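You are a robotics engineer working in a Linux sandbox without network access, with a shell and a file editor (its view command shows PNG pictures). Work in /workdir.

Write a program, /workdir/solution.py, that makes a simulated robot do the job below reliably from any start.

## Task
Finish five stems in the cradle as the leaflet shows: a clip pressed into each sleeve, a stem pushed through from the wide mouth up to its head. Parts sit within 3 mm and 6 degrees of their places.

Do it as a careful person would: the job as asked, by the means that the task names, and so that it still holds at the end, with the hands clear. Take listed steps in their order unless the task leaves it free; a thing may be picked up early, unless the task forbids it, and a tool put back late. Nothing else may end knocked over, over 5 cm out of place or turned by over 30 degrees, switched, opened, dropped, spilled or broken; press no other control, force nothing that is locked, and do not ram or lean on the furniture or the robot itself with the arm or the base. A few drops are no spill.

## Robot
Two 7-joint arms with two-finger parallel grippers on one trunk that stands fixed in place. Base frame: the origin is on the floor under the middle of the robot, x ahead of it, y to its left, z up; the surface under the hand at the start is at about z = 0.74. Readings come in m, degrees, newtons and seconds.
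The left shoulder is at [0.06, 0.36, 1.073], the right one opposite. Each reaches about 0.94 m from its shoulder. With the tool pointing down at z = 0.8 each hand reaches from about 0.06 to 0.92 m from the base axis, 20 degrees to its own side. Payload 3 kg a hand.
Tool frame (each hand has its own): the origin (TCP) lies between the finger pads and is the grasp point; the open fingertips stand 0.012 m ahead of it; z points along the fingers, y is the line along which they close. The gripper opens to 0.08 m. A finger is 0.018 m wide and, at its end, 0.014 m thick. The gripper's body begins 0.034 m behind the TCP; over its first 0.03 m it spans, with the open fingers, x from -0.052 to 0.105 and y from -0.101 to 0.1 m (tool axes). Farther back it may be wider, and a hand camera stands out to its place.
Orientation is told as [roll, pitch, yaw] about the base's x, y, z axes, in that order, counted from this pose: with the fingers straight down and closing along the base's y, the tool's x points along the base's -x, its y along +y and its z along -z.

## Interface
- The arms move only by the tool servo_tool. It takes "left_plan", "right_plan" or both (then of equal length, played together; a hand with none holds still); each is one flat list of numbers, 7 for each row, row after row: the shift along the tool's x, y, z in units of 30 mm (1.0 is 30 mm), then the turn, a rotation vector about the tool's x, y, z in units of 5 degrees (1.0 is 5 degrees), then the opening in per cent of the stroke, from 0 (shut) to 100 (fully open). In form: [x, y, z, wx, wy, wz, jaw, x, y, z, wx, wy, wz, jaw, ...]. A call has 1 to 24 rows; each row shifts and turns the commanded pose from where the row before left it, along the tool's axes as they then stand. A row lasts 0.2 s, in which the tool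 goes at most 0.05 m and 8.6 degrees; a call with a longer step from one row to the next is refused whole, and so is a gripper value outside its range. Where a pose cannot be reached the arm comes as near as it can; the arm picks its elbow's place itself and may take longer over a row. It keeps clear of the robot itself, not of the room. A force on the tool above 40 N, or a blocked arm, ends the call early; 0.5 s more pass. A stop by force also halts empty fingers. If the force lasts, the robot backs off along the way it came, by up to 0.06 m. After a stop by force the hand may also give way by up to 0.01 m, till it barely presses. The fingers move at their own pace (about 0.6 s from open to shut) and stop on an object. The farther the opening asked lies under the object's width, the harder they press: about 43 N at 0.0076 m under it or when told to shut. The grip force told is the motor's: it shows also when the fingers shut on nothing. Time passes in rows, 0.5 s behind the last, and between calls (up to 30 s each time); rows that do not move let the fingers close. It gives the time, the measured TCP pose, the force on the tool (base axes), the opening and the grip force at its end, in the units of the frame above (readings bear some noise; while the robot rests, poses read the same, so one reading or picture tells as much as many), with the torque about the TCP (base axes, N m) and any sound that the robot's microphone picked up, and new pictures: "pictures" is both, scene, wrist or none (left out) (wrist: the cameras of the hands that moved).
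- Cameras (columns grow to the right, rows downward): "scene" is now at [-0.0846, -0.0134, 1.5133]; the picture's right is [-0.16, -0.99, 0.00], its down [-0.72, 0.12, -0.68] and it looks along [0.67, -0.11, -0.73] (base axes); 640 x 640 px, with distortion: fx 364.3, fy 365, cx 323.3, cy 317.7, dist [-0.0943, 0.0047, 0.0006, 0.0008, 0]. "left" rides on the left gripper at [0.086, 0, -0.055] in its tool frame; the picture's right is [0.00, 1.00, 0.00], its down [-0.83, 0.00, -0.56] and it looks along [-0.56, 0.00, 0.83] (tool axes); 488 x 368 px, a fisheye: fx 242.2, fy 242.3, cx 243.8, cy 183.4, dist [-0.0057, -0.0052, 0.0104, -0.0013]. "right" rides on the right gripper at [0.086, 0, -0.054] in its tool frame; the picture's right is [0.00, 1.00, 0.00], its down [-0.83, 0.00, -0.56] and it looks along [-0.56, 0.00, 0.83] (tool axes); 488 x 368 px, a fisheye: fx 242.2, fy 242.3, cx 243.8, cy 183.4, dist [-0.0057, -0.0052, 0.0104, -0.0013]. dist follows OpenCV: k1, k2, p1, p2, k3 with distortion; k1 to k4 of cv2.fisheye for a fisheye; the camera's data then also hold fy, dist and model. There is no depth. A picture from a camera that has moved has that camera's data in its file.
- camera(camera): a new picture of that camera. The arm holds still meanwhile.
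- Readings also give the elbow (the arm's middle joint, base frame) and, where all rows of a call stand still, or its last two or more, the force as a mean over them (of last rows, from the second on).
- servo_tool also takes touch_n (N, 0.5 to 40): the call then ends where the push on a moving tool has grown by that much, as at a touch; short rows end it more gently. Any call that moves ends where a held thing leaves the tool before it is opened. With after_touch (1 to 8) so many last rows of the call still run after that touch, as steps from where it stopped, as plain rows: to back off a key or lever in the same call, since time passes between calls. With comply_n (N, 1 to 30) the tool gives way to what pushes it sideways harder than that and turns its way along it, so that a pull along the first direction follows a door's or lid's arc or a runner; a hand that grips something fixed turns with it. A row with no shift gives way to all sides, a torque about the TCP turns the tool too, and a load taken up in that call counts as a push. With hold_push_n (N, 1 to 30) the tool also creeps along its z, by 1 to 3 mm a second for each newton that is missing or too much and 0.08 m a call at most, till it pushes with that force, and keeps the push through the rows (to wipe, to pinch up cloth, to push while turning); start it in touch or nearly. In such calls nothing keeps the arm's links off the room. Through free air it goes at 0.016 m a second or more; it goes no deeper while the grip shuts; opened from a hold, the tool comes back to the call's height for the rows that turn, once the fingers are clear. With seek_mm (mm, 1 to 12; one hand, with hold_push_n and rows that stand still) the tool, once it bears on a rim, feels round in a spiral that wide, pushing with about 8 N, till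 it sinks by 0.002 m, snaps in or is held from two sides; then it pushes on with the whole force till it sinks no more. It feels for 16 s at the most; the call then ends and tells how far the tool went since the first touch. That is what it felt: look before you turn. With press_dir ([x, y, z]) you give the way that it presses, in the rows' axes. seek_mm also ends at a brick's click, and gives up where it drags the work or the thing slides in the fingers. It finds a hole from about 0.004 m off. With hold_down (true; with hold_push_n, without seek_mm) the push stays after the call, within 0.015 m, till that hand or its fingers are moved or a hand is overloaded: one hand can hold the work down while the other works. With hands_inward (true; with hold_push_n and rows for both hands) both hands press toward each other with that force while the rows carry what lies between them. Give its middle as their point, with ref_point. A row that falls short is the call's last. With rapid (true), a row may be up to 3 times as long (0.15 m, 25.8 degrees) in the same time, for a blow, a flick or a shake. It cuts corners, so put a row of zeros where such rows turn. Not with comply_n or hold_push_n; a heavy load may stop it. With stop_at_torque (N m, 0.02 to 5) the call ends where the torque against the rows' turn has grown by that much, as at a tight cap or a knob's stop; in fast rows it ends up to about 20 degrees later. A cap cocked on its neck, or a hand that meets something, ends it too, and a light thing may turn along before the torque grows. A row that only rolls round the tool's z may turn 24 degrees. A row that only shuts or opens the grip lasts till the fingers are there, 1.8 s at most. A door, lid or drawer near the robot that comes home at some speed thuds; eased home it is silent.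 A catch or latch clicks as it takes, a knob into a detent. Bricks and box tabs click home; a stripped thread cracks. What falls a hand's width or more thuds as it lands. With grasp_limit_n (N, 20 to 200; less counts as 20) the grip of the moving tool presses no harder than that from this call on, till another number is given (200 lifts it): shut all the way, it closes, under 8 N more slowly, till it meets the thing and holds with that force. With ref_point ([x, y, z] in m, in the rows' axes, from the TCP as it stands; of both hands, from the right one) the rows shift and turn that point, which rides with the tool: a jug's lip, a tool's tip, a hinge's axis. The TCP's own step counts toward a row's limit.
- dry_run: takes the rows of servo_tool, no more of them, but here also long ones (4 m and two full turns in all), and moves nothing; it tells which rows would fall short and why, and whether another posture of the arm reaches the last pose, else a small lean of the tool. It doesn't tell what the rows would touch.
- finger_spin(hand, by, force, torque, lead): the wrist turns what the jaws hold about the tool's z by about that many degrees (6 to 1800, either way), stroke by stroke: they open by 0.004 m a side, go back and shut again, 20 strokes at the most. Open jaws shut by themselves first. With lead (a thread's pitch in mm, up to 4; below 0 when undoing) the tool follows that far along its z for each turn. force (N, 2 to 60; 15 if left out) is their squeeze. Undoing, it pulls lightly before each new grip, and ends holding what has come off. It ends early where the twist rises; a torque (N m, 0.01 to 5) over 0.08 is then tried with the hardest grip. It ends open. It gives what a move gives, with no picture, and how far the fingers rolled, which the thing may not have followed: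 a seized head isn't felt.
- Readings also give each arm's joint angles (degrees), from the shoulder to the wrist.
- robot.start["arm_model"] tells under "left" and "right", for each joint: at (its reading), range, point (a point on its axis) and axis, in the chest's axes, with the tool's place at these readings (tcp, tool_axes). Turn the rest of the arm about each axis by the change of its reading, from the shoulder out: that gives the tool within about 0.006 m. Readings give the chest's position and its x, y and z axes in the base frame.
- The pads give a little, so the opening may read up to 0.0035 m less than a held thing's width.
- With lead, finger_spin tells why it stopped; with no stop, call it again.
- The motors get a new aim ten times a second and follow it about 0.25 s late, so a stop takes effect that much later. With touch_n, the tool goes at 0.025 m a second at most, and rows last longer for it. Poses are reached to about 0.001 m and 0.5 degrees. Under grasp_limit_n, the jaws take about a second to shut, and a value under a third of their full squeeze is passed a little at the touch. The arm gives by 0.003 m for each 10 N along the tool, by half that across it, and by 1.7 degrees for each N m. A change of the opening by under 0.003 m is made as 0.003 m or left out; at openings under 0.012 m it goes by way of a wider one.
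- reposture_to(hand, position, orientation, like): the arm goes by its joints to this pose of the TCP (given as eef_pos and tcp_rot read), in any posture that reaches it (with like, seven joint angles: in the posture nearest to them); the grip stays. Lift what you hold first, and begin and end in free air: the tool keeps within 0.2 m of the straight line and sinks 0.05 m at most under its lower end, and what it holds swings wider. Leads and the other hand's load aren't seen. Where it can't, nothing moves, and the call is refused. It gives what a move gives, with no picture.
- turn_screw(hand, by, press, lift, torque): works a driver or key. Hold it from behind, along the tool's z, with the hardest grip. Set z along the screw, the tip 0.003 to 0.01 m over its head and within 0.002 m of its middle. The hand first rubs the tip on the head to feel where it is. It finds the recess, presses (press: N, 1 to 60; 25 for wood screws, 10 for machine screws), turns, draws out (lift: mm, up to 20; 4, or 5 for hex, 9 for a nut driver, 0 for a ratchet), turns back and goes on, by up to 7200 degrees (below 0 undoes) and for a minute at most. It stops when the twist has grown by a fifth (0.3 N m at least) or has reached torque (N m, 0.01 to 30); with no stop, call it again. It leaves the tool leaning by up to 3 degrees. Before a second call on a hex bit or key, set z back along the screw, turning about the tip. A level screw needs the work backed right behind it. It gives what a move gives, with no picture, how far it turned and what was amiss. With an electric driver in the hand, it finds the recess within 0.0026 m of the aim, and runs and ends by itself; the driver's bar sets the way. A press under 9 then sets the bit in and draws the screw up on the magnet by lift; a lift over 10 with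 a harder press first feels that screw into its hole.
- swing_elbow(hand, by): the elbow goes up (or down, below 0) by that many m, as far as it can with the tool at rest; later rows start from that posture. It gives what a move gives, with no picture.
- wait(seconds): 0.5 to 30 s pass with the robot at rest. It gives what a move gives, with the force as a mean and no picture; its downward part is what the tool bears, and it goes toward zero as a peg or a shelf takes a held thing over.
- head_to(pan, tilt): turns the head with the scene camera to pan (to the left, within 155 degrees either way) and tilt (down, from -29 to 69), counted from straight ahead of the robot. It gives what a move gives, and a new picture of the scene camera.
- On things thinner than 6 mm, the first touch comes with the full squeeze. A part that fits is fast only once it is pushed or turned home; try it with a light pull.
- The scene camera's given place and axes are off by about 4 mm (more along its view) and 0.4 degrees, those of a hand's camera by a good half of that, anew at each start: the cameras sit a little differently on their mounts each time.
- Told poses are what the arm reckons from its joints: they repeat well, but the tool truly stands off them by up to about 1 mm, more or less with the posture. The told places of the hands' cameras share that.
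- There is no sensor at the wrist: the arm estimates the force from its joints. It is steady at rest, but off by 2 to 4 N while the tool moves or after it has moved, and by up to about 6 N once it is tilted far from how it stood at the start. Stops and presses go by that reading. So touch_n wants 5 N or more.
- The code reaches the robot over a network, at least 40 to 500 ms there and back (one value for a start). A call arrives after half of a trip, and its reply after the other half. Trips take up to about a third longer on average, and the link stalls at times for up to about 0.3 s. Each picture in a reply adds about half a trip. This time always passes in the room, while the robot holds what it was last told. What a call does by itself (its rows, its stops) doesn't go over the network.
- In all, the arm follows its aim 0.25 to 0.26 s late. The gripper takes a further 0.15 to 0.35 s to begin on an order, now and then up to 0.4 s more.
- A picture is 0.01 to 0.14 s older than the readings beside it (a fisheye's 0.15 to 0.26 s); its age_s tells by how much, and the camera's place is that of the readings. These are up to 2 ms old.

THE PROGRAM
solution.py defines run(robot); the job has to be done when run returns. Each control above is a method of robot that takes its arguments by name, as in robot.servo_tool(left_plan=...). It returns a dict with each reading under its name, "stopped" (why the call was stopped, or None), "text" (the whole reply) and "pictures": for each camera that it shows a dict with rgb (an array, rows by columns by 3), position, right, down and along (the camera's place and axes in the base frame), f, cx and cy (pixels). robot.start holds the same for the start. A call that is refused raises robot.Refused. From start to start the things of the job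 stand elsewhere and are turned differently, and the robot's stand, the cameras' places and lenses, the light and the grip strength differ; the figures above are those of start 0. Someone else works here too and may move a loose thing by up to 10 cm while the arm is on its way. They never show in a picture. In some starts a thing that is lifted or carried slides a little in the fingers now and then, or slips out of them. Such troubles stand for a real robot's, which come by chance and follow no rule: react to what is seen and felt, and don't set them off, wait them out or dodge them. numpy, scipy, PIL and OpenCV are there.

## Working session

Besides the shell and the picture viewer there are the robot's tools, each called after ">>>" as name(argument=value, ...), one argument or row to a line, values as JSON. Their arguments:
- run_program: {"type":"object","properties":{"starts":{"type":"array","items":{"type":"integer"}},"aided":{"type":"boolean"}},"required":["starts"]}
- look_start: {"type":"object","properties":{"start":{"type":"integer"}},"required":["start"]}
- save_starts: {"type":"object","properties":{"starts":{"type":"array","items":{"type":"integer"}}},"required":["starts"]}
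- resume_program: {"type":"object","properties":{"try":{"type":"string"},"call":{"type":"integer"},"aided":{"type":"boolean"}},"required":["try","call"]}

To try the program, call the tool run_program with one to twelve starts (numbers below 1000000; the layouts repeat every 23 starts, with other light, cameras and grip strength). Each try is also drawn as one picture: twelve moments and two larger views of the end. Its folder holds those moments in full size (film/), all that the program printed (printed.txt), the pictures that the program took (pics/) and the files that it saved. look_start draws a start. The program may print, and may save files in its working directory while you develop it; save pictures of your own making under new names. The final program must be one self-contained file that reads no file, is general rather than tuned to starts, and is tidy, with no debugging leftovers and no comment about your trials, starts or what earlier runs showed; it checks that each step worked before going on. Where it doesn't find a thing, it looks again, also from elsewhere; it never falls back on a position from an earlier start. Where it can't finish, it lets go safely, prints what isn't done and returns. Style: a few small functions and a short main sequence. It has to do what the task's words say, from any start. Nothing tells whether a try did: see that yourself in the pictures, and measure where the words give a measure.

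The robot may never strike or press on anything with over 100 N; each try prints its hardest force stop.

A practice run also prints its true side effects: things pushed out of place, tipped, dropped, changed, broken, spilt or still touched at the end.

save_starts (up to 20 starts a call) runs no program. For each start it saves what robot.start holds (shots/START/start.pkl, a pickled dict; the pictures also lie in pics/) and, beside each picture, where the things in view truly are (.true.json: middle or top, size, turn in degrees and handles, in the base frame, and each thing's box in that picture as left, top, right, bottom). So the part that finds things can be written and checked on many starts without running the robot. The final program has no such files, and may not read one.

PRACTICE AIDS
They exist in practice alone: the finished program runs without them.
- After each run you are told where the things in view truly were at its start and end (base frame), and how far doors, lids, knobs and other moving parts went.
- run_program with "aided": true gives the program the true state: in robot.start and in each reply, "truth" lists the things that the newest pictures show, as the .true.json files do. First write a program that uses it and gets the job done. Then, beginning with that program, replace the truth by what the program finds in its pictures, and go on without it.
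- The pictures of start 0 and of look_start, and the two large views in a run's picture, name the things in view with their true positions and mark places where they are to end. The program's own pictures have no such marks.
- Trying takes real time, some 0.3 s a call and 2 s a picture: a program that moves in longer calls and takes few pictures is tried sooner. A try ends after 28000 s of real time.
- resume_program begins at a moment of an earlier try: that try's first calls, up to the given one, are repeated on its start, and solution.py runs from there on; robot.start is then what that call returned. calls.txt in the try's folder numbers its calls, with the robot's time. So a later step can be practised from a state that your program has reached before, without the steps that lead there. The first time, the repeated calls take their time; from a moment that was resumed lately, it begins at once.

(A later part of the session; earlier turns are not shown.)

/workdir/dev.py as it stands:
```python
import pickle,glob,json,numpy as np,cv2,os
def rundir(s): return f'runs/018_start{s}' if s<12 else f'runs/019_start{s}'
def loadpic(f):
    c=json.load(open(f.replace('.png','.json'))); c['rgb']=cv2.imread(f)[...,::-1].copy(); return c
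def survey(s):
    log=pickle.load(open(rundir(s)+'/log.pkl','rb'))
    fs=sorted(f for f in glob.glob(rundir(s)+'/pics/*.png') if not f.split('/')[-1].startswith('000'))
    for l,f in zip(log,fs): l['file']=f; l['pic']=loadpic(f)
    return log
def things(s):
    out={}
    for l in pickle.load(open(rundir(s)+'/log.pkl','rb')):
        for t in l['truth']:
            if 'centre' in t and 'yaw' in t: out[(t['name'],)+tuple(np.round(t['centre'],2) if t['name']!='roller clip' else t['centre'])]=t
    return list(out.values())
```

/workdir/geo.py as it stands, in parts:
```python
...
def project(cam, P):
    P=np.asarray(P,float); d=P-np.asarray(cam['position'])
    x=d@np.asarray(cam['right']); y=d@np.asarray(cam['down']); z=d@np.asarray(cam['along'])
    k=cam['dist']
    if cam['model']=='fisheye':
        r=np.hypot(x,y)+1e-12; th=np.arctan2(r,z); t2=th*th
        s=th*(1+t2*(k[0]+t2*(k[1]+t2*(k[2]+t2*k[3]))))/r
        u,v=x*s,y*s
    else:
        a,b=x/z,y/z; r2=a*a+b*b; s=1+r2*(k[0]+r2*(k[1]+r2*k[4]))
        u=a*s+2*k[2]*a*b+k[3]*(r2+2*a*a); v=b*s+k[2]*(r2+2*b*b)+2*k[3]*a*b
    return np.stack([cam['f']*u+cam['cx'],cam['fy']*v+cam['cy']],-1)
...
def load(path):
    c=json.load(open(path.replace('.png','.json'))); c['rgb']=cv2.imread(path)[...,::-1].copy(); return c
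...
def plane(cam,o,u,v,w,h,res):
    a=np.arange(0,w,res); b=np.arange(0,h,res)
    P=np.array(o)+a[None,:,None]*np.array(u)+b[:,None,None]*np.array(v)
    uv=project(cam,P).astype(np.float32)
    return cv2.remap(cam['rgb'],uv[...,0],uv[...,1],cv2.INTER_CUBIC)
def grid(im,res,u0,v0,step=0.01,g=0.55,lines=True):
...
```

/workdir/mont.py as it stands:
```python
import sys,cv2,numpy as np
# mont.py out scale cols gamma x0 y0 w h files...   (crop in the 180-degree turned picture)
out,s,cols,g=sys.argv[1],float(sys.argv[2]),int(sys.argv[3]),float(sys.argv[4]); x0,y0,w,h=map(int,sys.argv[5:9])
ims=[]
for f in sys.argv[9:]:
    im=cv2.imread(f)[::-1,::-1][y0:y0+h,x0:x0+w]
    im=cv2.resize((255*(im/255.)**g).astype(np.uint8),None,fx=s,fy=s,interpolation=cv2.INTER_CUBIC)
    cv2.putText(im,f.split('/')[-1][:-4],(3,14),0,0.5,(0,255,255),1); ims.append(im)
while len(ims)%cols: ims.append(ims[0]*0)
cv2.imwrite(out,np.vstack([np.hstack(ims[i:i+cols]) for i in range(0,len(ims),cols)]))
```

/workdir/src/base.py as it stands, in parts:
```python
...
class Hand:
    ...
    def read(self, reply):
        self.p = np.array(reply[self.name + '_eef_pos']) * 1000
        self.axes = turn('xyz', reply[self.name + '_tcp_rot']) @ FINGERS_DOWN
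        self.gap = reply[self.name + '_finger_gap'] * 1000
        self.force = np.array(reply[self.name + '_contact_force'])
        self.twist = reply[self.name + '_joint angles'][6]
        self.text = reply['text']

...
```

View /workdir/tmp/a.png

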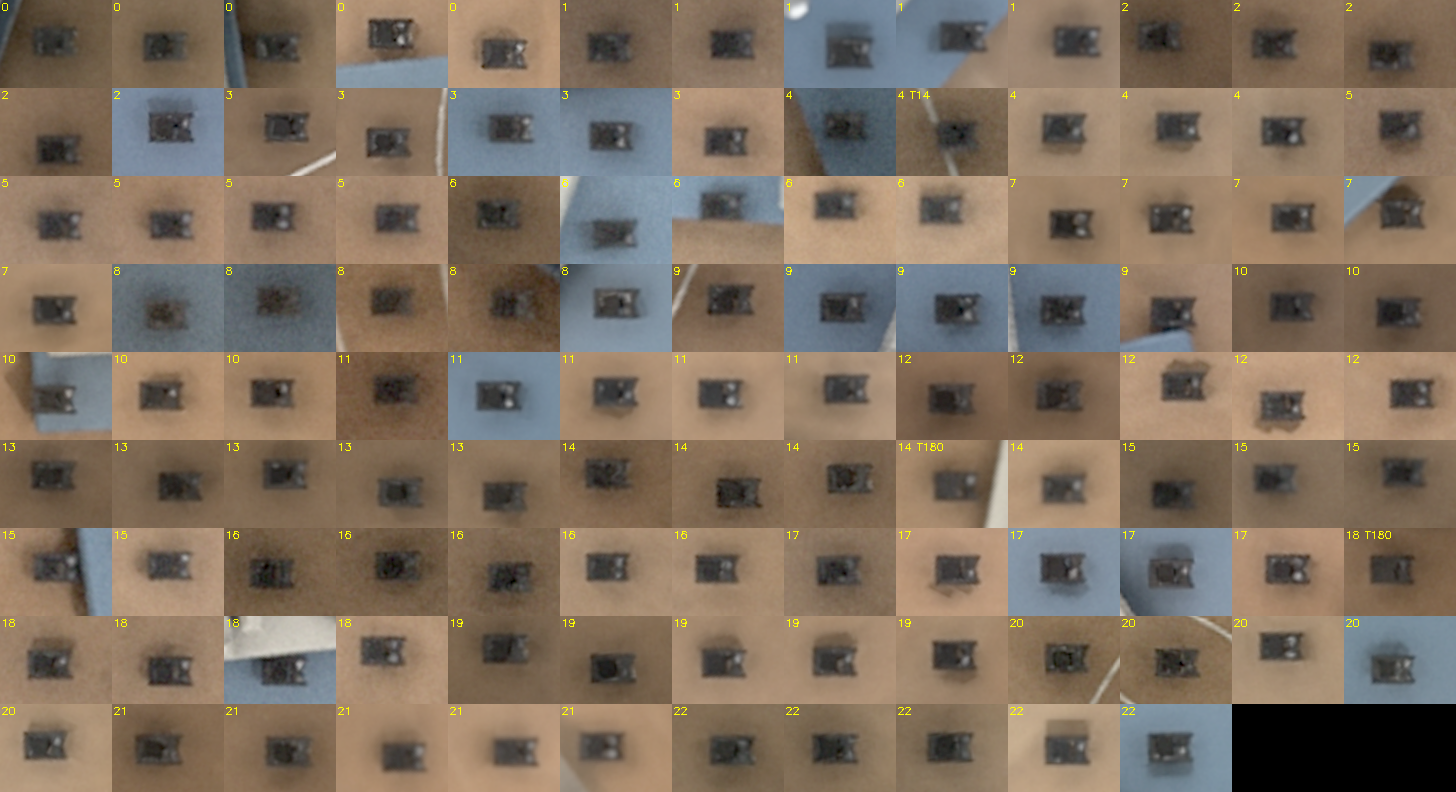

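```bash
cd /workdir && ls runs/012_start0/pics runs/013_start0/pics runs/014_start0/pics runs/015_start0/pics runs/016_start0/pics| grep -v json | tr '\n' ' '; tail -5 runs/014_start0/calls.txt | cut -c1-200; cat runs/014_start0/printed.txt | cut -c1-220 | head -30
```

```text
runs/012_start0/pics: 073_left.png 077_right.png 079_right.png 082_right.png 084_right.png 087_right.png 089_right.png 092_right.png 094_left.png  runs/013_start0/pics: 095_left.png 099_left.png 101_left.png 104_left.png 106_left.png 110_left.png 113_left.png 115_left.png 118_left.png  runs/014_start0/pics: 088_right.png 095_right.png 098_left.png 100_left.png 103_left.png 105_left.png 107_left.png 110_left.png 112_left.png 115_left.png 140_right.png 146_left.png  runs/015_start0/pics: 148_left.png 150_left.png 154_right.png 157_right.png 168_right.png 174_left.png 177_right.png 180_right.png  runs/016_start0/pics: 000_left.png 000_right.png 000_scene.png 109 184.2 s servo_tool
110 186.3 s servo_tool
111 189.2 s servo_tool
112 191.8 s servo_tool
113 192.3 s camera
r go [ 680.3 -342.4  883.8] err [-1.   0.4 -0.7] [-0.1 -0.1 -0.2] F [ 0.2 -0.3 -0.9] gap 0.0109 q [-39  34  39 112  -1  43 -94] t 115.9
r go [ 680.3 -342.4  779.8] err [-0.6  0.1  0.4] [-0.1 -0.1 -0.2] F [ 1.5 -0.9 -1.2] gap 0.0109 q [-34  46  33 109  -6  33 -94] t 118.1
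l go [700. -40. 840.] err [ 0.2 -0.4  1.1] [0.1 0.  0.1] F [1.4 0.4 0.1] gap 0.0797 q [32 54  0 71  0 56 32] t 120.7
r go [ 680.3 -322.4  779.8] err [-0.1  0.2 -0.1] [-0.2 -0.1 -0.2] F [-1.4 -0.4 -0.9] gap 0.0109 q [-32  46  33 110  -6  32 -92] t 124.0
    T bare sleeve [0.68, -0.067, 0.776] 90.0 0 [0.767, 0.784] [0.068, 0.023, 0.017]
r go [ 680.3 -302.4  779.8] err [-0.1  0.5 -0.1] [-0.2 -0.1 -0.2] F [-0.4  0.2 -0.7] gap 0.0109 q [-30  46  33 110  -6  32 -90] t 127.4
    T bare sleeve [0.68, -0.067, 0.776] 90.0 0 [0.767, 0.784] [0.068, 0.023, 0.017]
r go [ 680.3 -282.4  779.8] err [-0.7 -0.1 -0.1] [-0.2 -0.1 -0.2] F [-0.2 -1.8  0.6] gap 0.0109 q [-28  46  33 110  -6  31 -88] t 130.6
    T bare sleeve [0.68, -0.067, 0.776] 90.0 0 [0.767, 0.784] [0.068, 0.023, 0.017]
r go [ 680.3 -262.4  779.8] err [-0.6  0.8 -0.6] [-0.2 -0.1 -0.2] F [ 0.6 -1.2 -1.1] gap 0.0109 q [-26  46  33 110  -6  30 -87] t 133.7
    T bare sleeve [0.68, -0.067, 0.776] 90.0 0 [0.767, 0.784] [0.068, 0.023, 0.017]
r go [ 680.3 -242.4  779.8] err [-0.5  0.9 -0.5] [-0.2 -0.1 -0.2] F [ 0.2 -0.4 -2.2] gap 0.0109 q [-24  46  32 109  -6  30 -85] t 137.0
    T bare sleeve [0.68, -0.067, 0.776] 90.0 0 [0.767, 0.784] [0.068, 0.023, 0.017]
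    tip [0.681, -0.042, 0.775] -2.7 [0.0, 0.0, 1.0]
r go [ 680.3 -222.4  779.8] err [-0.9  0.8 -0.8] [-0.1 -0.1 -0.2] F [-2.4  0.3 -1.9] gap 0.0109 q [-22  46  32 109  -6  29 -83] t 140.3
    T bare sleeve [0.68, -0.067, 0.776] 90.0 0 [0.767, 0.784] [0.068, 0.023, 0.017]
    tip [0.68, -0.022, 0.775] -2.7 [0.0, 0.0, 1.0]
r go [ 680.3 -202.4  779.8] err [-0.1  1.  -1.3] [-0.1 -0.1 -0.2] F [ 1.2 -0.7  1.4] gap 0.0109 q [-20  47  32 108  -6  29 -81] t 143.5
    T bare sleeve [0.68, -0.067, 0.776] 90.0 0 [0.767, 0.784] [0.068, 0.023, 0.017]
    tip [0.681, -0.002, 0.774] -2.7 [0.0, 0.0, 1.0]
r go [ 680.3 -182.4  779.8] err [-0.2  1.6 -1.3] [-0.1 -0.1 -0.2] F [ 1.5 -0.7 -2.9] gap 0.0109 q [-18  47  32 107  -6  28 -79] t 146.7
l go [680. 100. 860.] err [-0.2 -0.8  1.1] [ 0.  -0.1  0.1] F [-0.1 -0.5  0.9] gap 0.0797 q [24 36 -1 98  1 45 22] t 149.3
r go [ 680.3 -162.4  779.8] err [-0.8  2.1 -1.4] [-0.2 -0.1 -0.2] F [ 1.5  0.8 -0.8] gap 0.0109 q [-15  48  32 106  -7  28 -77] t 151.7
r go [ 680.3 -142.4  779.8] err [-0.7  2.1 -1.8] [-0.1 -0.1 -0.2] F [ 1.3  0.4 -0.5] gap 0.0109 q [-13  48  31 105  -7  28 -76] t 154.2
r go [ 680.3 -131.4  779.8] err [-0.5  2.  -1.6] [-0.2 -0.1 -0.2] F [ 0.3 -0.5 -0.9] gap 0.0109 q [-12  49  31 104  -7  28 -75] t 156.2
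r go [ 680.3 -129.4  779.8] err [-0.2  2.1 -1.6] [-0.2 -0.1 -0.2] F [-0.8  1.1  0.1] gap 0.0109 q [-12  49  31 104  -7  28 -74] t 157.9
r go [ 680.3 -127.4  779.8] err [ 0.1  1.9 -1.9] [-0.2 -0.1 -0.2] F [-0.9  1.1 -1.3] gap 0.0109 q [-11  49  31 104  -7  28 -74] t 159.5
r go [ 680.3 -125.4  779.8] err [-0.6  2.1 -1.7] [-0.1 -0.1 -0.2] F [-0.7 -0.8  0.3] gap 0.0109 q [-11  49  31 104  -7  28 -74] t 161.1
r go [ 680.3 -123.4  779.8] err [-0.3  2.  -1.8] [-0.1 -0.1 -0.2] F [-1.4 -1.7  0.6] gap 0.0109 q [-11  49  31 104  -7  28 -74] t 162.7
r go [ 680.3 -121.4  779.8] err [-0.2  2.  -1.9] [-0.1 -0.1 -0.2] F [ 0.2 -0.8 -1.6] gap 0.0109 q [-11  49  31 103  -7  28 -74] t 164.4
```

```bash
cd /workdir && python3 mont.py tmp/a.png 1.5 2 0.6 0 0 488 368 runs/014_start0/pics/088_right.png runs/014_start0/pics/095_right.png runs/014_start0/pics/098_left.png runs/014_start0/pics/146_left.png
```

```text
(no output)
```

View /workdir/tmp/a.png

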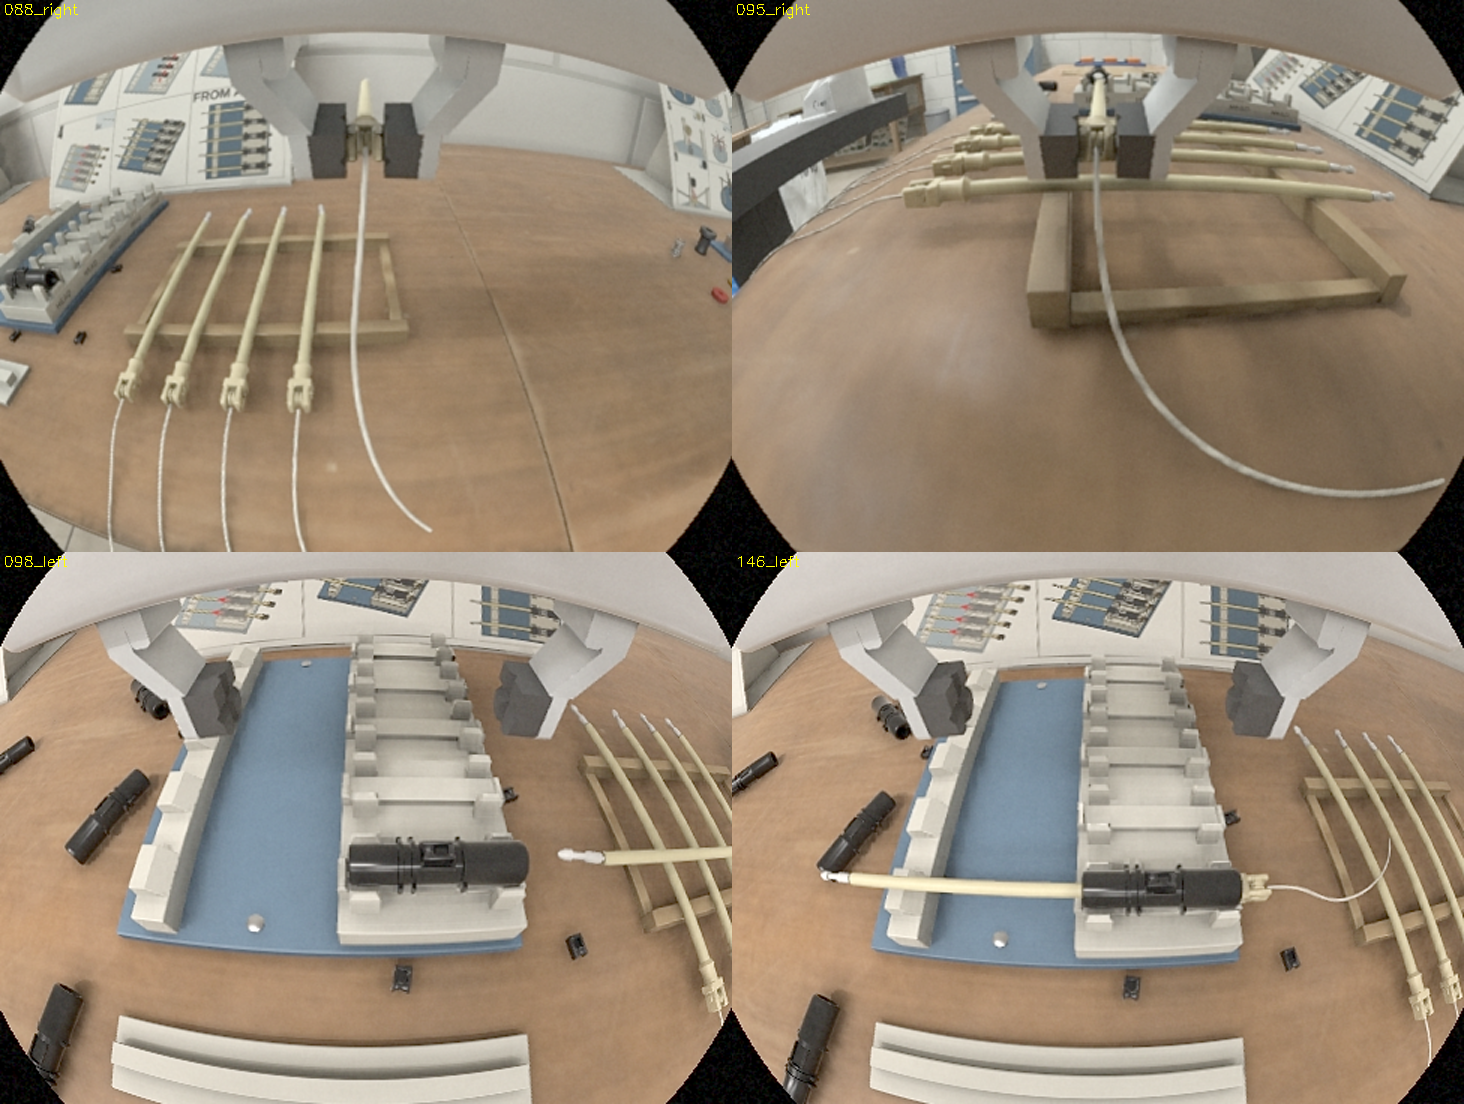

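```bash
cd /workdir && ls -t tmp | head -40 | tr '\n' ' '; python3 - <<'E'
from dev import *
from geo import *
# closest views of loose clips in start 0
clips=[(708,245,-179),(652,-140,-170),(743,-121,-71),(644,-55,171),(805,90,-5)]
out=[]
for f in glob.glob('runs/0*_start0/pics/*.png'):
    if 'scene' in f: continue
    c=loadpic(f)
    for x,y,a in clips:
        P=np.array([x,y,742.5])/1000; d=np.linalg.norm(P-c['position']); uv=project(c,P)
        if d<0.125 and 20<uv[0]<468 and 15<uv[1]<240: out.append((d,f,uv,a,np.degrees(np.arccos((c['position'][2]-P[2])/d))))
out.sort(key=lambda o:o[0])
tiles=[]
for d,f,uv,a,el in out[:14]:
    im=cv2.getRectSubPix(cv2.imread(f),(56,56),(float(uv[0]),float(uv[1])))[::-1,::-1]
    im=cv2.resize((255*(im/255.)**0.5).astype(np.uint8),None,fx=4,fy=4,interpolation=cv2.INTER_CUBIC)
    cv2.putText(im,f"{f[5:8]} {f.split('/')[-1][:3]} d{d*1000:.0f} z{el:.0f}",(2,12),0,0.45,(0,255,255),1); tiles.append(im)
while len(tiles)%7: tiles.append(tiles[0]*0)
cv2.imwrite('tmp/a.png',np.vstack([np.hstack(tiles[i:i+7]) for i in range(0,len(tiles),7)]))
E
```

```text
a.png b.png c.png all1.png all0.png 
```

View /workdir/tmp/a.png

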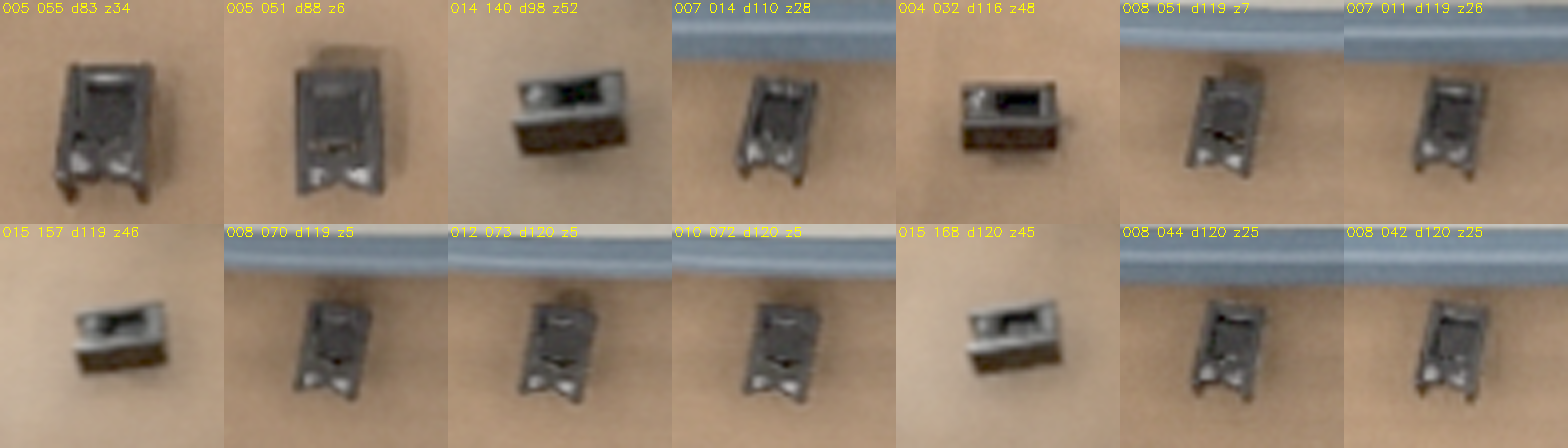

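```bash
cd /workdir && python3 - <<'E'
from dev import *
from geo import *
tiles=[]
for s in range(23):
    for l in survey(s):
        if l['tag']!='bare sleeve': continue
        c=l['pic']; cl=[t for t in l['truth'] if t['name']=='bare sleeve']
        t=min(cl,key=lambda t:np.hypot(t['centre'][0]-c['position'][0],t['centre'][1]-c['position'][1]))
        if np.hypot(t['centre'][0]-c['position'][0],t['centre'][1]-c['position'][1])>0.01: continue
        yaw=t['yaw']; u=np.array([np.cos(np.radians(yaw)),np.sin(np.radians(yaw)),0]); v=np.array([u[1],-u[0],0])
        ctr=np.array(t['centre']); ctr[2]=0.7485
        im=plane(c,ctr-u*.045-v*.02,u,v,.09-1e-9,.04-1e-9,.0001).astype(np.float32)
        g=im.max(2); bg=np.median(g); m=(g<0.55*bg).astype(np.uint8); m=cv2.morphologyEx(m,cv2.MORPH_CLOSE,np.ones((25,25)))
        n,lab,st,cen=cv2.connectedComponentsWithStats(m); k=1+st[1:,4].argmax()
        if not (660<st[k,2]<740 and st[k,3]<260): continue
        dx=st[k,0]+st[k,2]/2-450; dy=cen[k][1]-200
        tiles.append(cv2.warpAffine(im/bg,np.float32([[1,0,-dx],[0,1,-dy]]),(900,400),borderMode=cv2.BORDER_REPLICATE))
print(len(tiles))
avg=np.clip(np.median(tiles,0)*200,0,255).astype(np.uint8)
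im=grid(avg,.0001,-.045,-.02,0.005)
c=loadpic('runs/014_start0/pics/098_left.png'); a=cv2.resize((255*(c['rgb'][::-1,::-1,::-1][170:250,215:395]/255.)**.5).astype(np.uint8),None,fx=5,fy=5,interpolation=cv2.INTER_CUBIC)
cv2.imwrite('tmp/a.png',np.vstack([im,a]))
E
```

```text
35
```

View /workdir/tmp/a.png

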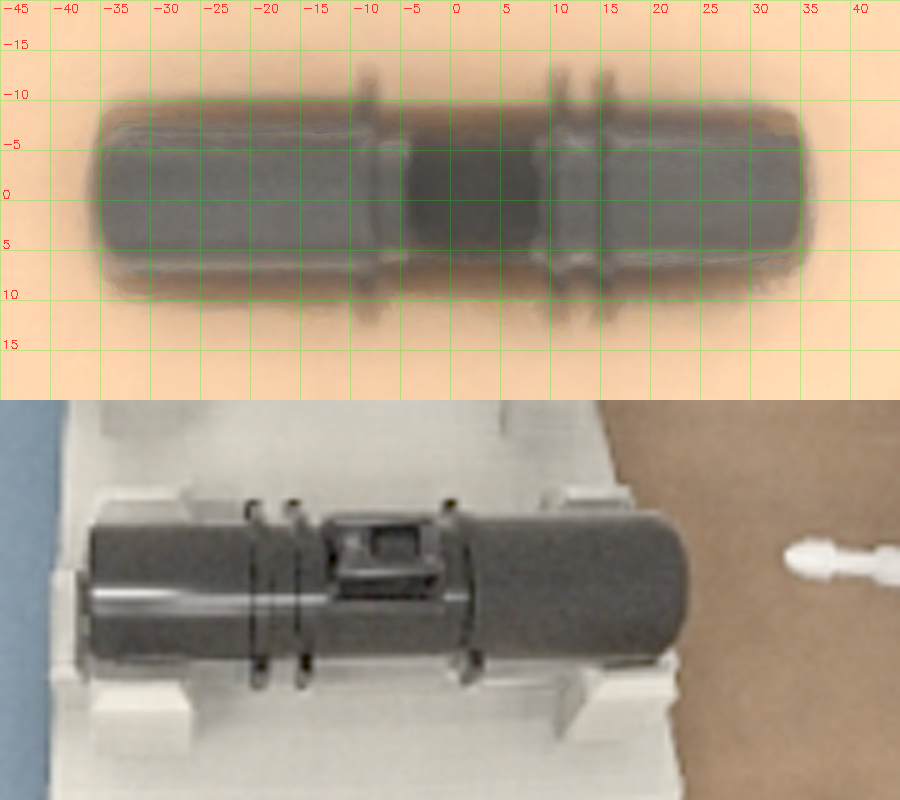

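```bash
cd /workdir && cp src/base.py src/base_old.py && cat > src/a_geometry.py <<'E'
import itertools
from dataclasses import dataclass, replace

import cv2
import numpy as np
from scipy.ndimage import maximum_filter, minimum_filter
from scipy.spatial.transform import Rotation

UP = np.array([0.0, 0.0, 1.0])
FINGERS_DOWN = np.diag([-1.0, 1.0, -1.0])
TABLE = 740.0


# ---------------------------------------------------------------- geometry

def turn(axes, angles):
    return Rotation.from_euler(axes, angles, degrees=True).as_matrix()


def attitude(angles):
    """Tool axes for (yaw, lean, roll). A positive lean raises the camera's side of the hand."""
    return turn('ZXY', np.asarray(angles, float)[..., [0, 2, 1]]) @ FINGERS_DOWN


def wrap(angle):
    return (angle + 180) % 360 - 180


def bearing(vector):
    return np.degrees(np.arctan2(vector[..., 1], vector[..., 0]))


def heading(yaw):
    return np.array([np.cos(np.radians(yaw)), np.sin(np.radians(yaw)), 0.0])


def apart(a, b):
    """The distance between places as seen from above."""
    return np.linalg.norm(np.subtract(a, b)[..., :2], axis=-1)


def grid(*ranges):
    """Every combination of the values, one in each row."""
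    return np.array(list(itertools.product(*ranges)), float)


def rod(start, end, radius):
    """The corners of a cylinder along x."""
    ring = [heading(a)[:2] * radius for a in range(0, 360, 20)]
    return np.array([[x, y, z] for x in (start, end) for y, z in ring])


@dataclass(eq=False)
class Thing:
    """A part or fixture: where its origin is, and where its x axis points."""
    kind: str
    p: np.ndarray
    yaw: float

    def at(self, points):
        return self.p + np.asarray(points, float) @ turn('z', self.yaw).T

    def local(self, points):
        return (points - self.p) @ turn('z', self.yaw)
E
cat > src/b_vision.py <<'E'


# ---------------------------------------------------------------- pictures

CAMERA = np.array([86.0, 0.0, -54.5])


def finger_solids(gap):
    """Pads and links of both fingers, in the tool's axes."""
    sections = [(12, 0, 14), (-6, 0, 15), (-20, 12, 28), (-34, 12, 28)]
    rings = [grid((-9, 9), (gap / 2 + inner, gap / 2 + outer), [z]) for z, inner, outer in sections]
    return [np.vstack(pair) * [1, side, 1] for pair in zip(rings, rings[1:]) for side in (1, -1)]


def sample(image, pixels):
    flat = np.asarray(pixels, np.float32).reshape(-1, pixels.shape[-2], 2)
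    values = cv2.remap(image, flat, None, cv2.INTER_LINEAR, borderMode=cv2.BORDER_REPLICATE)
    return values.reshape(pixels.shape[:-1] + image.shape[2:])


def blur(image, sigma):
    return cv2.GaussianBlur(image, (0, 0), sigma)


class View:
    """A hand camera's picture, with the pose of the hand that took it."""

    def __init__(self, picture, tcp, tool_axes, gap, offset):
        self.tcp, self.tool_axes, self.gap = tcp, tool_axes, gap
        self.place = np.array(picture['position']) * 1000 + tool_axes @ offset
        self.axes = np.array([picture[key] for key in ('right', 'down', 'along')], float)
        self.focal = np.array([picture['f'], picture['fy']])
        self.centre = np.array([picture['cx'], picture['cy']])
        self.lens = np.r_[picture['dist'][::-1], 1.0]
        self.colour = np.log(blur(picture['rgb'].astype(np.float32), 0.5) + 10)
        self.light = self.colour.max(axis=2)
        self.free = self.free_of_hand()

    def project(self, points):
        d = (points - self.place) @ self.axes.T
        radius = np.hypot(d[..., 0], d[..., 1]) + 1e-9
        angle = np.arctan2(radius, d[..., 2])
        scale = angle * np.polyval(self.lens, angle ** 2) / radius
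        return d[..., :2] * scale[..., None] * self.focal + self.centre

    def from_tool(self, points):
        return self.tcp + points @ self.tool_axes.T

    def free_of_hand(self):
        mask = np.zeros(self.light.shape, np.uint8)
        cv2.circle(mask, self.centre.astype(int).tolist(), int(self.focal[0]), 1, -1)
        mask[[0, -1]] = 0
        body = [grid((-21, 21), (y, y + 20), (-34, -60)) for y in range(-100, 100, 20)]
        for solid in finger_solids(self.gap) + body:
            hull = cv2.convexHull(self.project(self.from_tool(solid)).round().astype(np.int32))
            cv2.fillConvexPoly(mask, hull, 0)
        return cv2.erode(mask, np.ones((3, 3)))

    def shows(self, points):
        return sample(self.free, self.project(points)) > 0

    def outline(self, solids, spacing):
        """Visible points on the outline of convex solids, and the outward normals in the picture."""
        pixels = [self.project(solid).astype(np.float32) for solid in solids]
        hulls = [cv2.convexHull(corners, returnPoints=False).ravel() for corners in pixels]
        points, normals = [], []
        for solid, corners, hull in zip(solids, pixels, hulls):
            for a, b in zip(hull, np.roll(hull, -1)):
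                count = max(round(np.linalg.norm(solid[b] - solid[a]) / spacing), 1)
                along = corners[b] - corners[a]
                if np.linalg.norm(along) > 0.8:
                    points += list(solid[a] + np.outer((np.arange(count) + 0.5) / count, solid[b] - solid[a]))
                    normals += [np.array([along[1], -along[0]]) / np.linalg.norm(along)] * count
        points, normals = np.array(points), np.array(normals)
        beside = self.project(points) + normals
        keep = self.shows(points)
        for corners, hull in zip(pixels, hulls):
            keep &= [cv2.pointPolygonTest(corners[hull], pixel, False) < 0 for pixel in beside.tolist()]
        return points[keep], normals[keep]

    def align(self, image, points, normals, motions, reach):
        """How far along each motion the edges fit the image's outward rises best, and how well."""
        if len(points) < 6:
            return np.zeros(len(motions)), 0.0
        pixels = self.project(points)
        slopes = np.array([self.project(points + motion) - pixels for motion in motions])
        unit = 1 / np.sqrt((slopes ** 2).sum(axis=2).mean(axis=1))
        counts = np.ceil(np.multiply(reach, 1 / unit) / 1.5)
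        stages = [(grid(*[np.arange(-n, n + 1) for n in counts]) * 1.5, 1.2, 1.8)]
        stages += [(grid(*[range(-2, 3)] * len(motions)) * step, 0.6, 1.1) for step in (0.6, 0.25, 0.1)]
        best = np.zeros(len(motions))
        for steps, sigma, width in stages:
            trials, smooth = best + steps * unit, blur(image, sigma)
            moved = pixels + np.tensordot(trials, slopes, 1)
            rise = sample(smooth, moved + normals * width) - sample(smooth, moved - normals * width)
            scores = np.tanh(rise / 0.6).mean(axis=1)
            best = trials[scores.argmax()]
        return best, scores.max()

    def slide(self, image, thing, points, normals, reach):
        """The thing, shifted and turned on its level to where its edges fit best, and the score."""
        motions = [heading(thing.yaw), heading(thing.yaw + 90), np.cross(UP, points - thing.p) * np.pi / 180]
        (x, y, spin), score = self.align(image, points, normals, motions, reach)
        return replace(thing, p=thing.at([x, y, 0]), yaw=wrap(thing.yaw + spin)), score

    def fit(self, thing, reach):
        """Fits the outline of a dark part."""
        solids = [thing.at(solid) for solid in SHAPES[thing.kind]]
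        return self.slide(self.light, thing, *self.outline(solids, 1.0), reach)


def camera_offset(view):
    """How far the camera sits from its given place, from the edges of the open pads."""
    points, outward = [], []
    for side in (1, -1):
        edges = [((8, 8.1, -5), (7.9, 8.1, 9.9), (0, 1, 0)), ((-8, 6.9, -5), (8, 6.7, -5), (0, 1, 0)),
                 ((-8, 1, -5), (-8, 6.9, -5), (0, 0, -1)), ((7.9, 2, 9.9), (7.9, 8.1, 9.9), (0, 0, 1))]
        for start, end, away in edges:
            line = (np.linspace(start, end, 16)[2:-2] + [0, view.gap / 2, 0]) * [1, side, 1]
            pixels = view.project(view.from_tool(line))
            normal = np.gradient(pixels, axis=0)[:, ::-1] * [1, -1]
            beyond = view.project(view.from_tool(line + np.multiply(away, [1, side, 1]) * 0.1)) - pixels
            normal *= np.sign((normal * beyond).sum(axis=1, keepdims=True))
            points.append(line + PAD_BIAS)
            outward.append(normal / np.linalg.norm(normal, axis=1, keepdims=True))
    shift, score = view.align(view.light, view.from_tool(np.vstack(points)), np.vstack(outward),
                              view.tool_axes.T, [7, 6, 7])
    return -shift, score


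PAD_BIAS = np.array([3.05, -0.03, -2.01])

# ---------------------------------------------------------------- the parts

SHAPES = {
    'sleeve': [rod(-34, -8, 8), rod(-8, 34, 7.4), grid((-5.5, 9.5), (-5.5, 5.5), (0, 8.5))]
              + [grid((x - 0.9, x + 0.9), (-11.5, 11.5), (-1.5, 0.5)) for x in (-8.4, 10.6, 15.2)],
    'clip': [grid((-5.8, 5.8), (-3.8, 3.8), (-2.5, 2.5))],
    'clip on its side': [grid((-5.8, 5.8), (-2.5, 2.5), (-3.8, 3.8))],
    'clip on end': [grid((-3.8, 3.8), (-2.5, 2.5), (-5.8, 5.8))],
}
E
cat > t_cal.py <<'E'
from dev import *
exec(open('src/a_geometry.py').read()+open('src/b_vision.py').read())
import time
np.set_printoptions(precision=1,suppress=True,linewidth=170)
def mk(l,off=np.zeros(3)): return View(l['pic'],l['p'],l['axes'],l['gap'],off)
if __name__=='__main__':
  offs={}
  for s in range(23):
    L=survey(s); txt=f'{s:2d}'
    for h in ('left','right'):
        t=time.time(); R=[camera_offset(mk(l)) for l in L if l['hand']==h and l['tag']=='survey']; t=(time.time()-t)/len(R)
        O=np.array([r[0] for r in R]); offs[s,h]=np.median(O,0)
        txt+=f' | {h} {offs[s,h]} sd {O.std(0)} sc {np.array([r[1] for r in R])*10}'
    print(txt)
  print(t); pickle.dump(offs,open('tmp/offs.pkl','wb'))
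E
python3 t_cal.py
```

```text
 0 | left [-1.4  0.5 -0.3] sd [0.2 0.6 0.2] sc [7.7 7.1 7.8 8.2] | right [ 1.8 -0.1 -2.2] sd [0.3 0.2 0.4] sc [6.3 6.7 7.2 7.5]
 1 | left [-0.3  2.1  7.2] sd [0.2 0.6 0.1] sc [6.8 6.8 7.8 7.8] | right [ 1.4 -0.7  1.1] sd [0.2 0.1 0.1] sc [6.8 6.9 7.4 7.3]
 2 | left [ 1.  -1.2 -0.6] sd [0.6 0.2 0.1] sc [7.1 7.5 8.1 7.7] | right [-2.5 -3.6  0.5] sd [0.3 0.3 0.4] sc [7.1 7.5 7.1 7.2]
 3 | left [ 1.9  1.3 -1.8] sd [0.5 0.6 0.1] sc [7.3 6.7 7.5 7.3] | right [ 2.4 -1.5 -1.3] sd [0.2 0.3 0.1] sc [7.2 7.6 8.  7.2]
 4 | left [0.9 0.3 0.2] sd [0.6 0.5 0.2] sc [7.4 7.  7.6 7.8] | right [ 1.1  1.5 -2.6] sd [0.3 0.2 0.1] sc [6.3 6.8 7.  7.5]
 5 | left [-0.1  0.9 -0.7] sd [0.3 0.5 0.2] sc [6.8 6.2 7.4 7.4] | right [ 3.4 -0.4 -3.2] sd [0.3 0.2 0.2] sc [7.4 7.3 7.9 7. ]
 6 | left [-1.7 -1.2 -2.3] sd [0.3 0.8 0.2] sc [5.9 6.8 7.  6.6] | right [-0.2 -2.  -0.3] sd [0.4 0.2 0.2] sc [7.1 6.8 7.1 6.7]
 7 | left [ 0.9 -0.9 -1.1] sd [0.2 0.3 0.3] sc [7.2 6.6 8.  7.8] | right [2.2 1.4 0.1] sd [0.3 0.3 0.1] sc [6.7 6.5 7.4 7.7]
 8 | left [-1.3  0.7  1.8] sd [0.1 0.3 0.2] sc [7.2 6.2 7.6 7.8] | right [-0.6  0.7 -2. ] sd [0.2 0.1 0.3] sc [5.9 6.3 5.3 7. ]
 9 | left [-1.1 -0.5  2.4] sd [0.5 0.5 0.1] sc [6.7 6.5 7.8 7.9] | right [-0.1 -1.2  5.8] sd [0.4 0.2 0.1] sc [7.1 6.7 7.6 6.8]
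10 | left [-0.1  0.7 -1.8] sd [0.6 0.3 0.1] sc [7.  6.5 7.5 6.6] | right [ 0.9 -0.3  0.2] sd [0.2 0.3 0.2] sc [6.4 7.3 7.8 7.8]
11 | left [1.  1.4 0.3] sd [0.5 0.3 0.3] sc [6.  7.5 7.5 7.6] | right [-0.3 -0.9  0.4] sd [0.1 0.2 0.1] sc [7.2 6.3 7.3 6.5]
12 | left [ 1.1 -2.5 -0.2] sd [0.5 0.2 0.1] sc [5.2 6.9 7.4 6.8] | right [-2.2 -0.9  4.3] sd [0.2 0.1 0.2] sc [5.8 6.8 7.  7. ]
13 | left [ 0.6 -2.3  2.8] sd [0.2 0.4 0.1] sc [6.5 7.  6.7 6.7] | right [ 1.6 -1.5 -0.4] sd [0.2 0.4 0.2] sc [7.  7.2 7.6 6.5]
14 | left [-0.1  1.5  1.3] sd [0.3 0.4 0.3] sc [4.6 6.3 7.7 7.5] | right [0.  2.4 0.2] sd [0.5 0.2 0.4] sc [7.2 7.2 7.6 8. ]
15 | left [ 0.6 -0.  -0.4] sd [0.7 0.4 0.4] sc [6.6 6.9 7.2 7.3] | right [ 4.   0.6 -2.1] sd [0.3 0.2 0.3] sc [6.8 7.3 7.  7.1]
16 | left [-0.5  1.  -5.2] sd [0.4 0.5 0.1] sc [7.6 7.3 8.  6.9] | right [-0.9 -0.3  0.1] sd [0.2 0.1 0.2] sc [7.5 7.8 8.  6.8]
17 | left [-0.2  0.6 -0.2] sd [0.1 0.6 0.2] sc [6.4 7.9 7.6 6.3] | right [-1.1 -0.5  1.2] sd [0.4 0.1 0.1] sc [7.2 7.3 7.3 6.7]
18 | left [-0.5  0.8 -0.3] sd [0.1 0.8 0.3] sc [7.4 7.8 7.4 7.7] | right [ 2.   1.5 -1.3] sd [0.1 0.2 0.1] sc [7.4 7.3 7.5 6.3]
19 | left [-0.7  1.4 -1.2] sd [0.2 0.5 0.1] sc [7.4 6.7 7.4 5.4] | right [-2.3 -1.8  0.6] sd [0.3 0.1 0.2] sc [7.1 7.6 7.8 6.8]
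20 | left [ 0.3  0.1 -4.5] sd [0.4 0.2 0.2] sc [6.9 7.2 8.1 8. ] | right [ 1.2  1.  -2.7] sd [0.3 0.3 0.3] sc [7.4 7.8 7.6 7.5]
21 | left [0.1 3.7 0.4] sd [0.5 0.5 0.2] sc [6.9 5.9 7.3 6.7] | right [-3.  -1.3  4. ] sd [0.5 0.1 0.3] sc [7.1 6.8 7.3 6.6]
22 | left [ 1.6 -0.1  1.1] sd [0.3 0.2 0.1] sc [6.5 6.8 7.6 7.5] | right [-1.6 -0.1  1.9] sd [0.3 0.1 0.2] sc [7.4 7.9 7.  7.2]
0.021054446697235107
```

```bash
cd /workdir && cat runs/018_start0/pics/023_left.json; echo; python3 - <<'E'
from t_cal import *
np.set_printoptions(precision=2,suppress=True,linewidth=170)
for s in (0,6):
    for l in survey(s):
        c=l['pic']; print(l['hand'],l['axes'].T@(np.array(c['position'])*1000-l['p']),(np.array([c[k] for k in('right','down','along')])@l['axes'])[2]*100,round(l['gap'],2),camera_offset(mk(l))[0])
E
```

```text
{"position": [0.6601, 0.3506, 0.9703], "right": [-0.0012, 1.0, -0.0012], "down": [0.9694, 0.0015, 0.2454], "along": [0.2454, -0.0008, -0.9694], "f": 242.2, "cx": 243.8, "cy": 183.4, "fy": 242.3, "dist": [-0.0057, -0.0052, 0.0104, -0.0013], "model": "fisheye", "age_s": 0.186}
right [ 85.29   0.21 -54.75] [-56.42  -0.03  82.57] 80.0 [ 2.04 -0.33 -1.98]
right [ 85.04  -0.   -54.97] [-56.4    0.14  82.58] 80.0 [ 2.09 -0.22 -1.78]
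right [ 85.63  -0.08 -54.48] [-56.11  -0.05  82.78] 80.0 [ 1.58 -0.   -2.46]
right [ 85.97  -0.29 -54.15] [-56.09   0.02  82.8 ] 80.0 [ 1.3   0.07 -2.81]
right [ 86.1   -0.18 -54.52] [-56.1   -0.04  82.78] 80.0 [ 1.05  0.07 -2.42]
right [ 85.9   -0.71 -54.08] [-56.08  -0.01  82.79] 80.0 [ 1.17  0.55 -2.86]
right [ 85.63  -0.15 -54.5 ] [-56.05  -0.12  82.81] 80.0 [ 1.51  0.12 -2.51]
left [ 86.17   0.9  -54.19] [-56.36  -0.08  82.6 ] 80.0 [-1.75 -0.22 -0.3 ]
left [ 85.99   0.8  -54.57] [-56.36  -0.08  82.6 ] 80.0 [-1.58 -0.12  0.13]
left [ 85.73  -0.73 -54.03] [-56.26   0.18  82.67] 80.0 [-1.23  1.1  -0.53]
left [ 85.62  -0.57 -54.39] [-56.13   0.15  82.76] 80.0 [-1.2   1.08 -0.38]
left [ 85.7   -0.88 -52.99] [-56.27   0.16  82.67] 80.0 [-1.23  1.26 -1.63]
left [ 86.14  -0.99 -54.32] [-56.25   0.15  82.68] 80.0 [-1.68  1.44 -0.31]
left [ 85.85  -0.36 -54.32] [-56.08   0.15  82.8 ] 80.0 [-1.49  0.79 -0.51]
left [ 85.71  -0.67 -54.26] [-56.24   0.13  82.68] 80.0 [-1.17  1.15 -0.33]
right [ 85.56  -0.6  -54.21] [-56.21   0.1   82.71] 80.1 [-0.09 -1.74 -0.35]
right [ 85.01  -0.22 -54.61] [-56.25   0.02  82.68] 80.1 [ 0.53 -1.98  0.03]
right [ 86.04   0.19 -54.33] [-56.24  -0.15  82.67] 80.1 [-0.44 -2.23 -0.18]
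right [ 85.73  -0.12 -54.13] [-56.31  -0.03  82.64] 80.1 [-0.22 -2.03 -0.33]
right [ 86.05   0.31 -54.87] [-56.15  -0.22  82.75] 80.1 [-0.6  -2.23  0.23]
right [ 85.81  -0.07 -54.32] [-56.26  -0.05  82.68] 80.1 [-0.28 -2.08 -0.18]
left [ 85.66   1.11 -54.61] [-56.29   0.03  82.65] 80.1 [-1.67 -1.99 -2.09]
left [ 85.15   1.11 -54.8 ] [-56.18  -0.03  82.74] 80.1 [-1.03 -1.86 -2.16]
left [ 86.03  -0.45 -54.36] [-56.24  -0.04  82.68] 80.1 [-1.68 -0.24 -2.64]
left [ 85.95  -0.26 -54.5 ] [-56.22  -0.06  82.7 ] 80.1 [-1.68 -0.48 -2.47]
left [ 86.21  -0.75 -53.97] [-56.23  -0.02  82.7 ] 80.1 [-1.91 -0.   -2.86]
left [ 85.94   0.42 -54.6 ] [-56.23  -0.01  82.68] 80.1 [-1.68 -1.22 -2.24]
left [ 86.64  -0.25 -54.24] [-56.27  -0.04  82.67] 80.1 [-2.49 -0.41 -2.67]
left [ 86.31  -0.3  -54.37] [-56.1   -0.06  82.78] 80.1 [-2.07 -0.34 -2.52]
left [ 86.41  -0.34 -54.  ] [-56.27  -0.04  82.67] 80.1 [-2.13 -0.38 -2.79]
```

```bash
cd /workdir && python3 - <<'E'
s=open('src/b_vision.py').read()
s=s.replace('''    def __init__(self, picture, tcp, tool_axes, gap, offset):
        self.tcp, self.tool_axes, self.gap = tcp, tool_axes, gap
        self.place = np.array(picture['position']) * 1000 + tool_axes @ offset
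        self.axes = np.array([picture[key] for key in ('right', 'down', 'along')], float)
''','''    def __init__(self, picture, hand):
        given_place, self.axes = camera_pose(picture)
        self.tool_axes, self.gap = self.axes.T @ hand.camera_axes, hand.gap
        self.tcp = given_place - self.tool_axes @ hand.camera_place
        self.place = given_place + self.tool_axes @ hand.camera_offset
''')
s=s.replace('''class View:''','''def camera_pose(picture):
    return np.array(picture['position']) * 1000, np.array([picture[key] for key in ('right', 'down', 'along')])


class View:''')
open('src/b_vision.py','w').write(s)
E
cat > tv.py <<'E'
from dev import *
import time,types
exec(''.join(open(f).read() for f in ['src/a_geometry.py','src/b_vision.py']+(['src/c_find.py'] if os.path.exists('src/c_find.py') else [])))
np.set_printoptions(precision=1,suppress=True,linewidth=170)
OFFS=pickle.load(open('tmp/offs.pkl','rb'))
_st={}
def fakehand(s,name,gap,off=None):
    if s not in _st: _st[s]=pickle.load(open(f'shots/{s}/start.pkl','rb'))
    st=_st[s]; p=np.array(st[name+'_eef_pos'])*1000; R=turn('xyz',st[name+'_tcp_rot'])@FINGERS_DOWN
    cp,ca=camera_pose(st['pictures'][name])
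    return types.SimpleNamespace(camera_place=R.T@(cp-p),camera_axes=ca@R,gap=gap,camera_offset=OFFS[s,name] if off is None else off)
def mk(s,l,off=None): return View(l['pic'],fakehand(s,l['hand'],l['gap'],off))
def truth(l,name): return [Thing(name,np.array(t['centre'])*1000,t['yaw']) for t in l['truth'] if t['name']==name]
E
cat > t_cal.py <<'E'
from tv import *
offs={};sd=[]
for s in range(23):
    L=survey(s)
    for h in ('left','right'):
        O=np.array([camera_offset(mk(s,l,np.zeros(3)))[0] for l in L if l['hand']==h and l['tag']=='survey']); offs[s,h]=np.median(O,0); sd.append(O.std(0))
print(np.mean(sd,0)*10,np.max(sd,0)*10,np.mean(list(offs.values()),0),offs[0,'left'],offs[0,'right']); pickle.dump(offs,open('tmp/offs.pkl','wb')); OFFS.update(offs)
# residuals of close clip fits, in the hand's heading frame
for h in ('left','right'):
  E=[];EW=[]
  for s in range(23):
    for l in survey(s):
        if l['tag']!='roller clip' or l['hand']!=h: continue
        v=mk(s,l); T=truth(l,'roller clip'); t=min(T,key=lambda t:apart(t.p,v.place)); t.kind='clip'; t.p[2]+=.5
        f,sc=v.fit(t,[4,4,10]); f,sc=v.fit(f,[1,1,4]); ax=-v.tool_axes[:,0]; ax[2]=0; ax/=np.linalg.norm(ax)
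        d=f.p-t.p; E.append([d@ax,d@np.cross(UP,ax),d[0],d[1],wrap(f.yaw-t.yaw),sc])
  E=np.array(E); np.set_printoptions(precision=2); print(h,len(E),E.mean(0),E.std(0),np.abs(E).max(0),E[:,5].min())
E
python3 t_cal.py
```

```text
[0.6 0.3 0.5] [1.7 0.7 1.3] [ 0.1  0.  -0.1] [-1.4  0.2  0.1] [ 2.3 -0.3 -2.1]
left 66 [-0.36 -0.01  0.25  0.31  0.11  0.63] [0.89 1.01 0.82 1.06 1.19 0.05] [3.46 2.88 2.65 3.35 5.59 0.71] 0.4638649523258209
right 49 [-0.33 -0.05  0.28 -0.16 -0.01  0.53] [0.87 0.89 1.05 0.67 1.28 0.07] [4.35 3.03 5.28 1.7  4.7  0.66] 0.33159616589546204
```

```bash
cd /workdir && cat >> dev.py <<'E'
OFF=[0,50,150,100,0,100,100,50,0,100,0,100,50,100,50,150,100,100,100,100,150,100,150]
E
cat > t1.py <<'E'
from tv import *
# median top view of the cradle at two heights, from views that stand over it
def ortho(v,xs,ys,z):
    P=np.stack(np.broadcast_arrays(xs[:,None],ys[None,:],z),-1).astype(float)
    im=np.exp(sample(v.colour,v.project(P)))-10; im[~v.shows(P)]=np.nan; return im
xs=np.arange(900,640,-.25); ys=np.arange(100,-125,-.25); outs=[]
for z,sel in ((748,lambda y:-15<y<40),(767,lambda y:-125<y<-30)):
    ims=[]
    for s in range(23):
        for l in survey(s):
            if sel(l['place'][1]-OFF[s]) and 650<l['place'][0]<890 and (l['tag']=='survey' or z==748):
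                im=ortho(mk(s,l),xs,ys+OFF[s],z); ims.append((im/np.nanpercentile(im,90)).astype(np.float32))
    print(len(ims)); a=np.nan_to_num(np.nanmedian(ims,0))
    a=np.ascontiguousarray((np.clip(a*.9,0,1)**.8*255).astype(np.uint8)[...,::-1])
    for x in range(650,900,10): cv2.line(a,(0,int((900-x)*4)),(12,int((900-x)*4)),(0,0,255)); cv2.putText(a,str(x),(14,int((900-x)*4)+4),0,.35,(0,0,255))
    for y in range(-120,100,10): cv2.line(a,(int((100-y)*4),0),(int((100-y)*4),12),(0,0,255)); cv2.putText(a,str(y),(int((100-y)*4)-10,24),0,.35,(0,0,255))
    outs.append(a)
cv2.imwrite('tmp/a.png',np.hstack(outs))
E
python3 t1.py 2>&1 | grep -v Warn
```

```text
24
16
```

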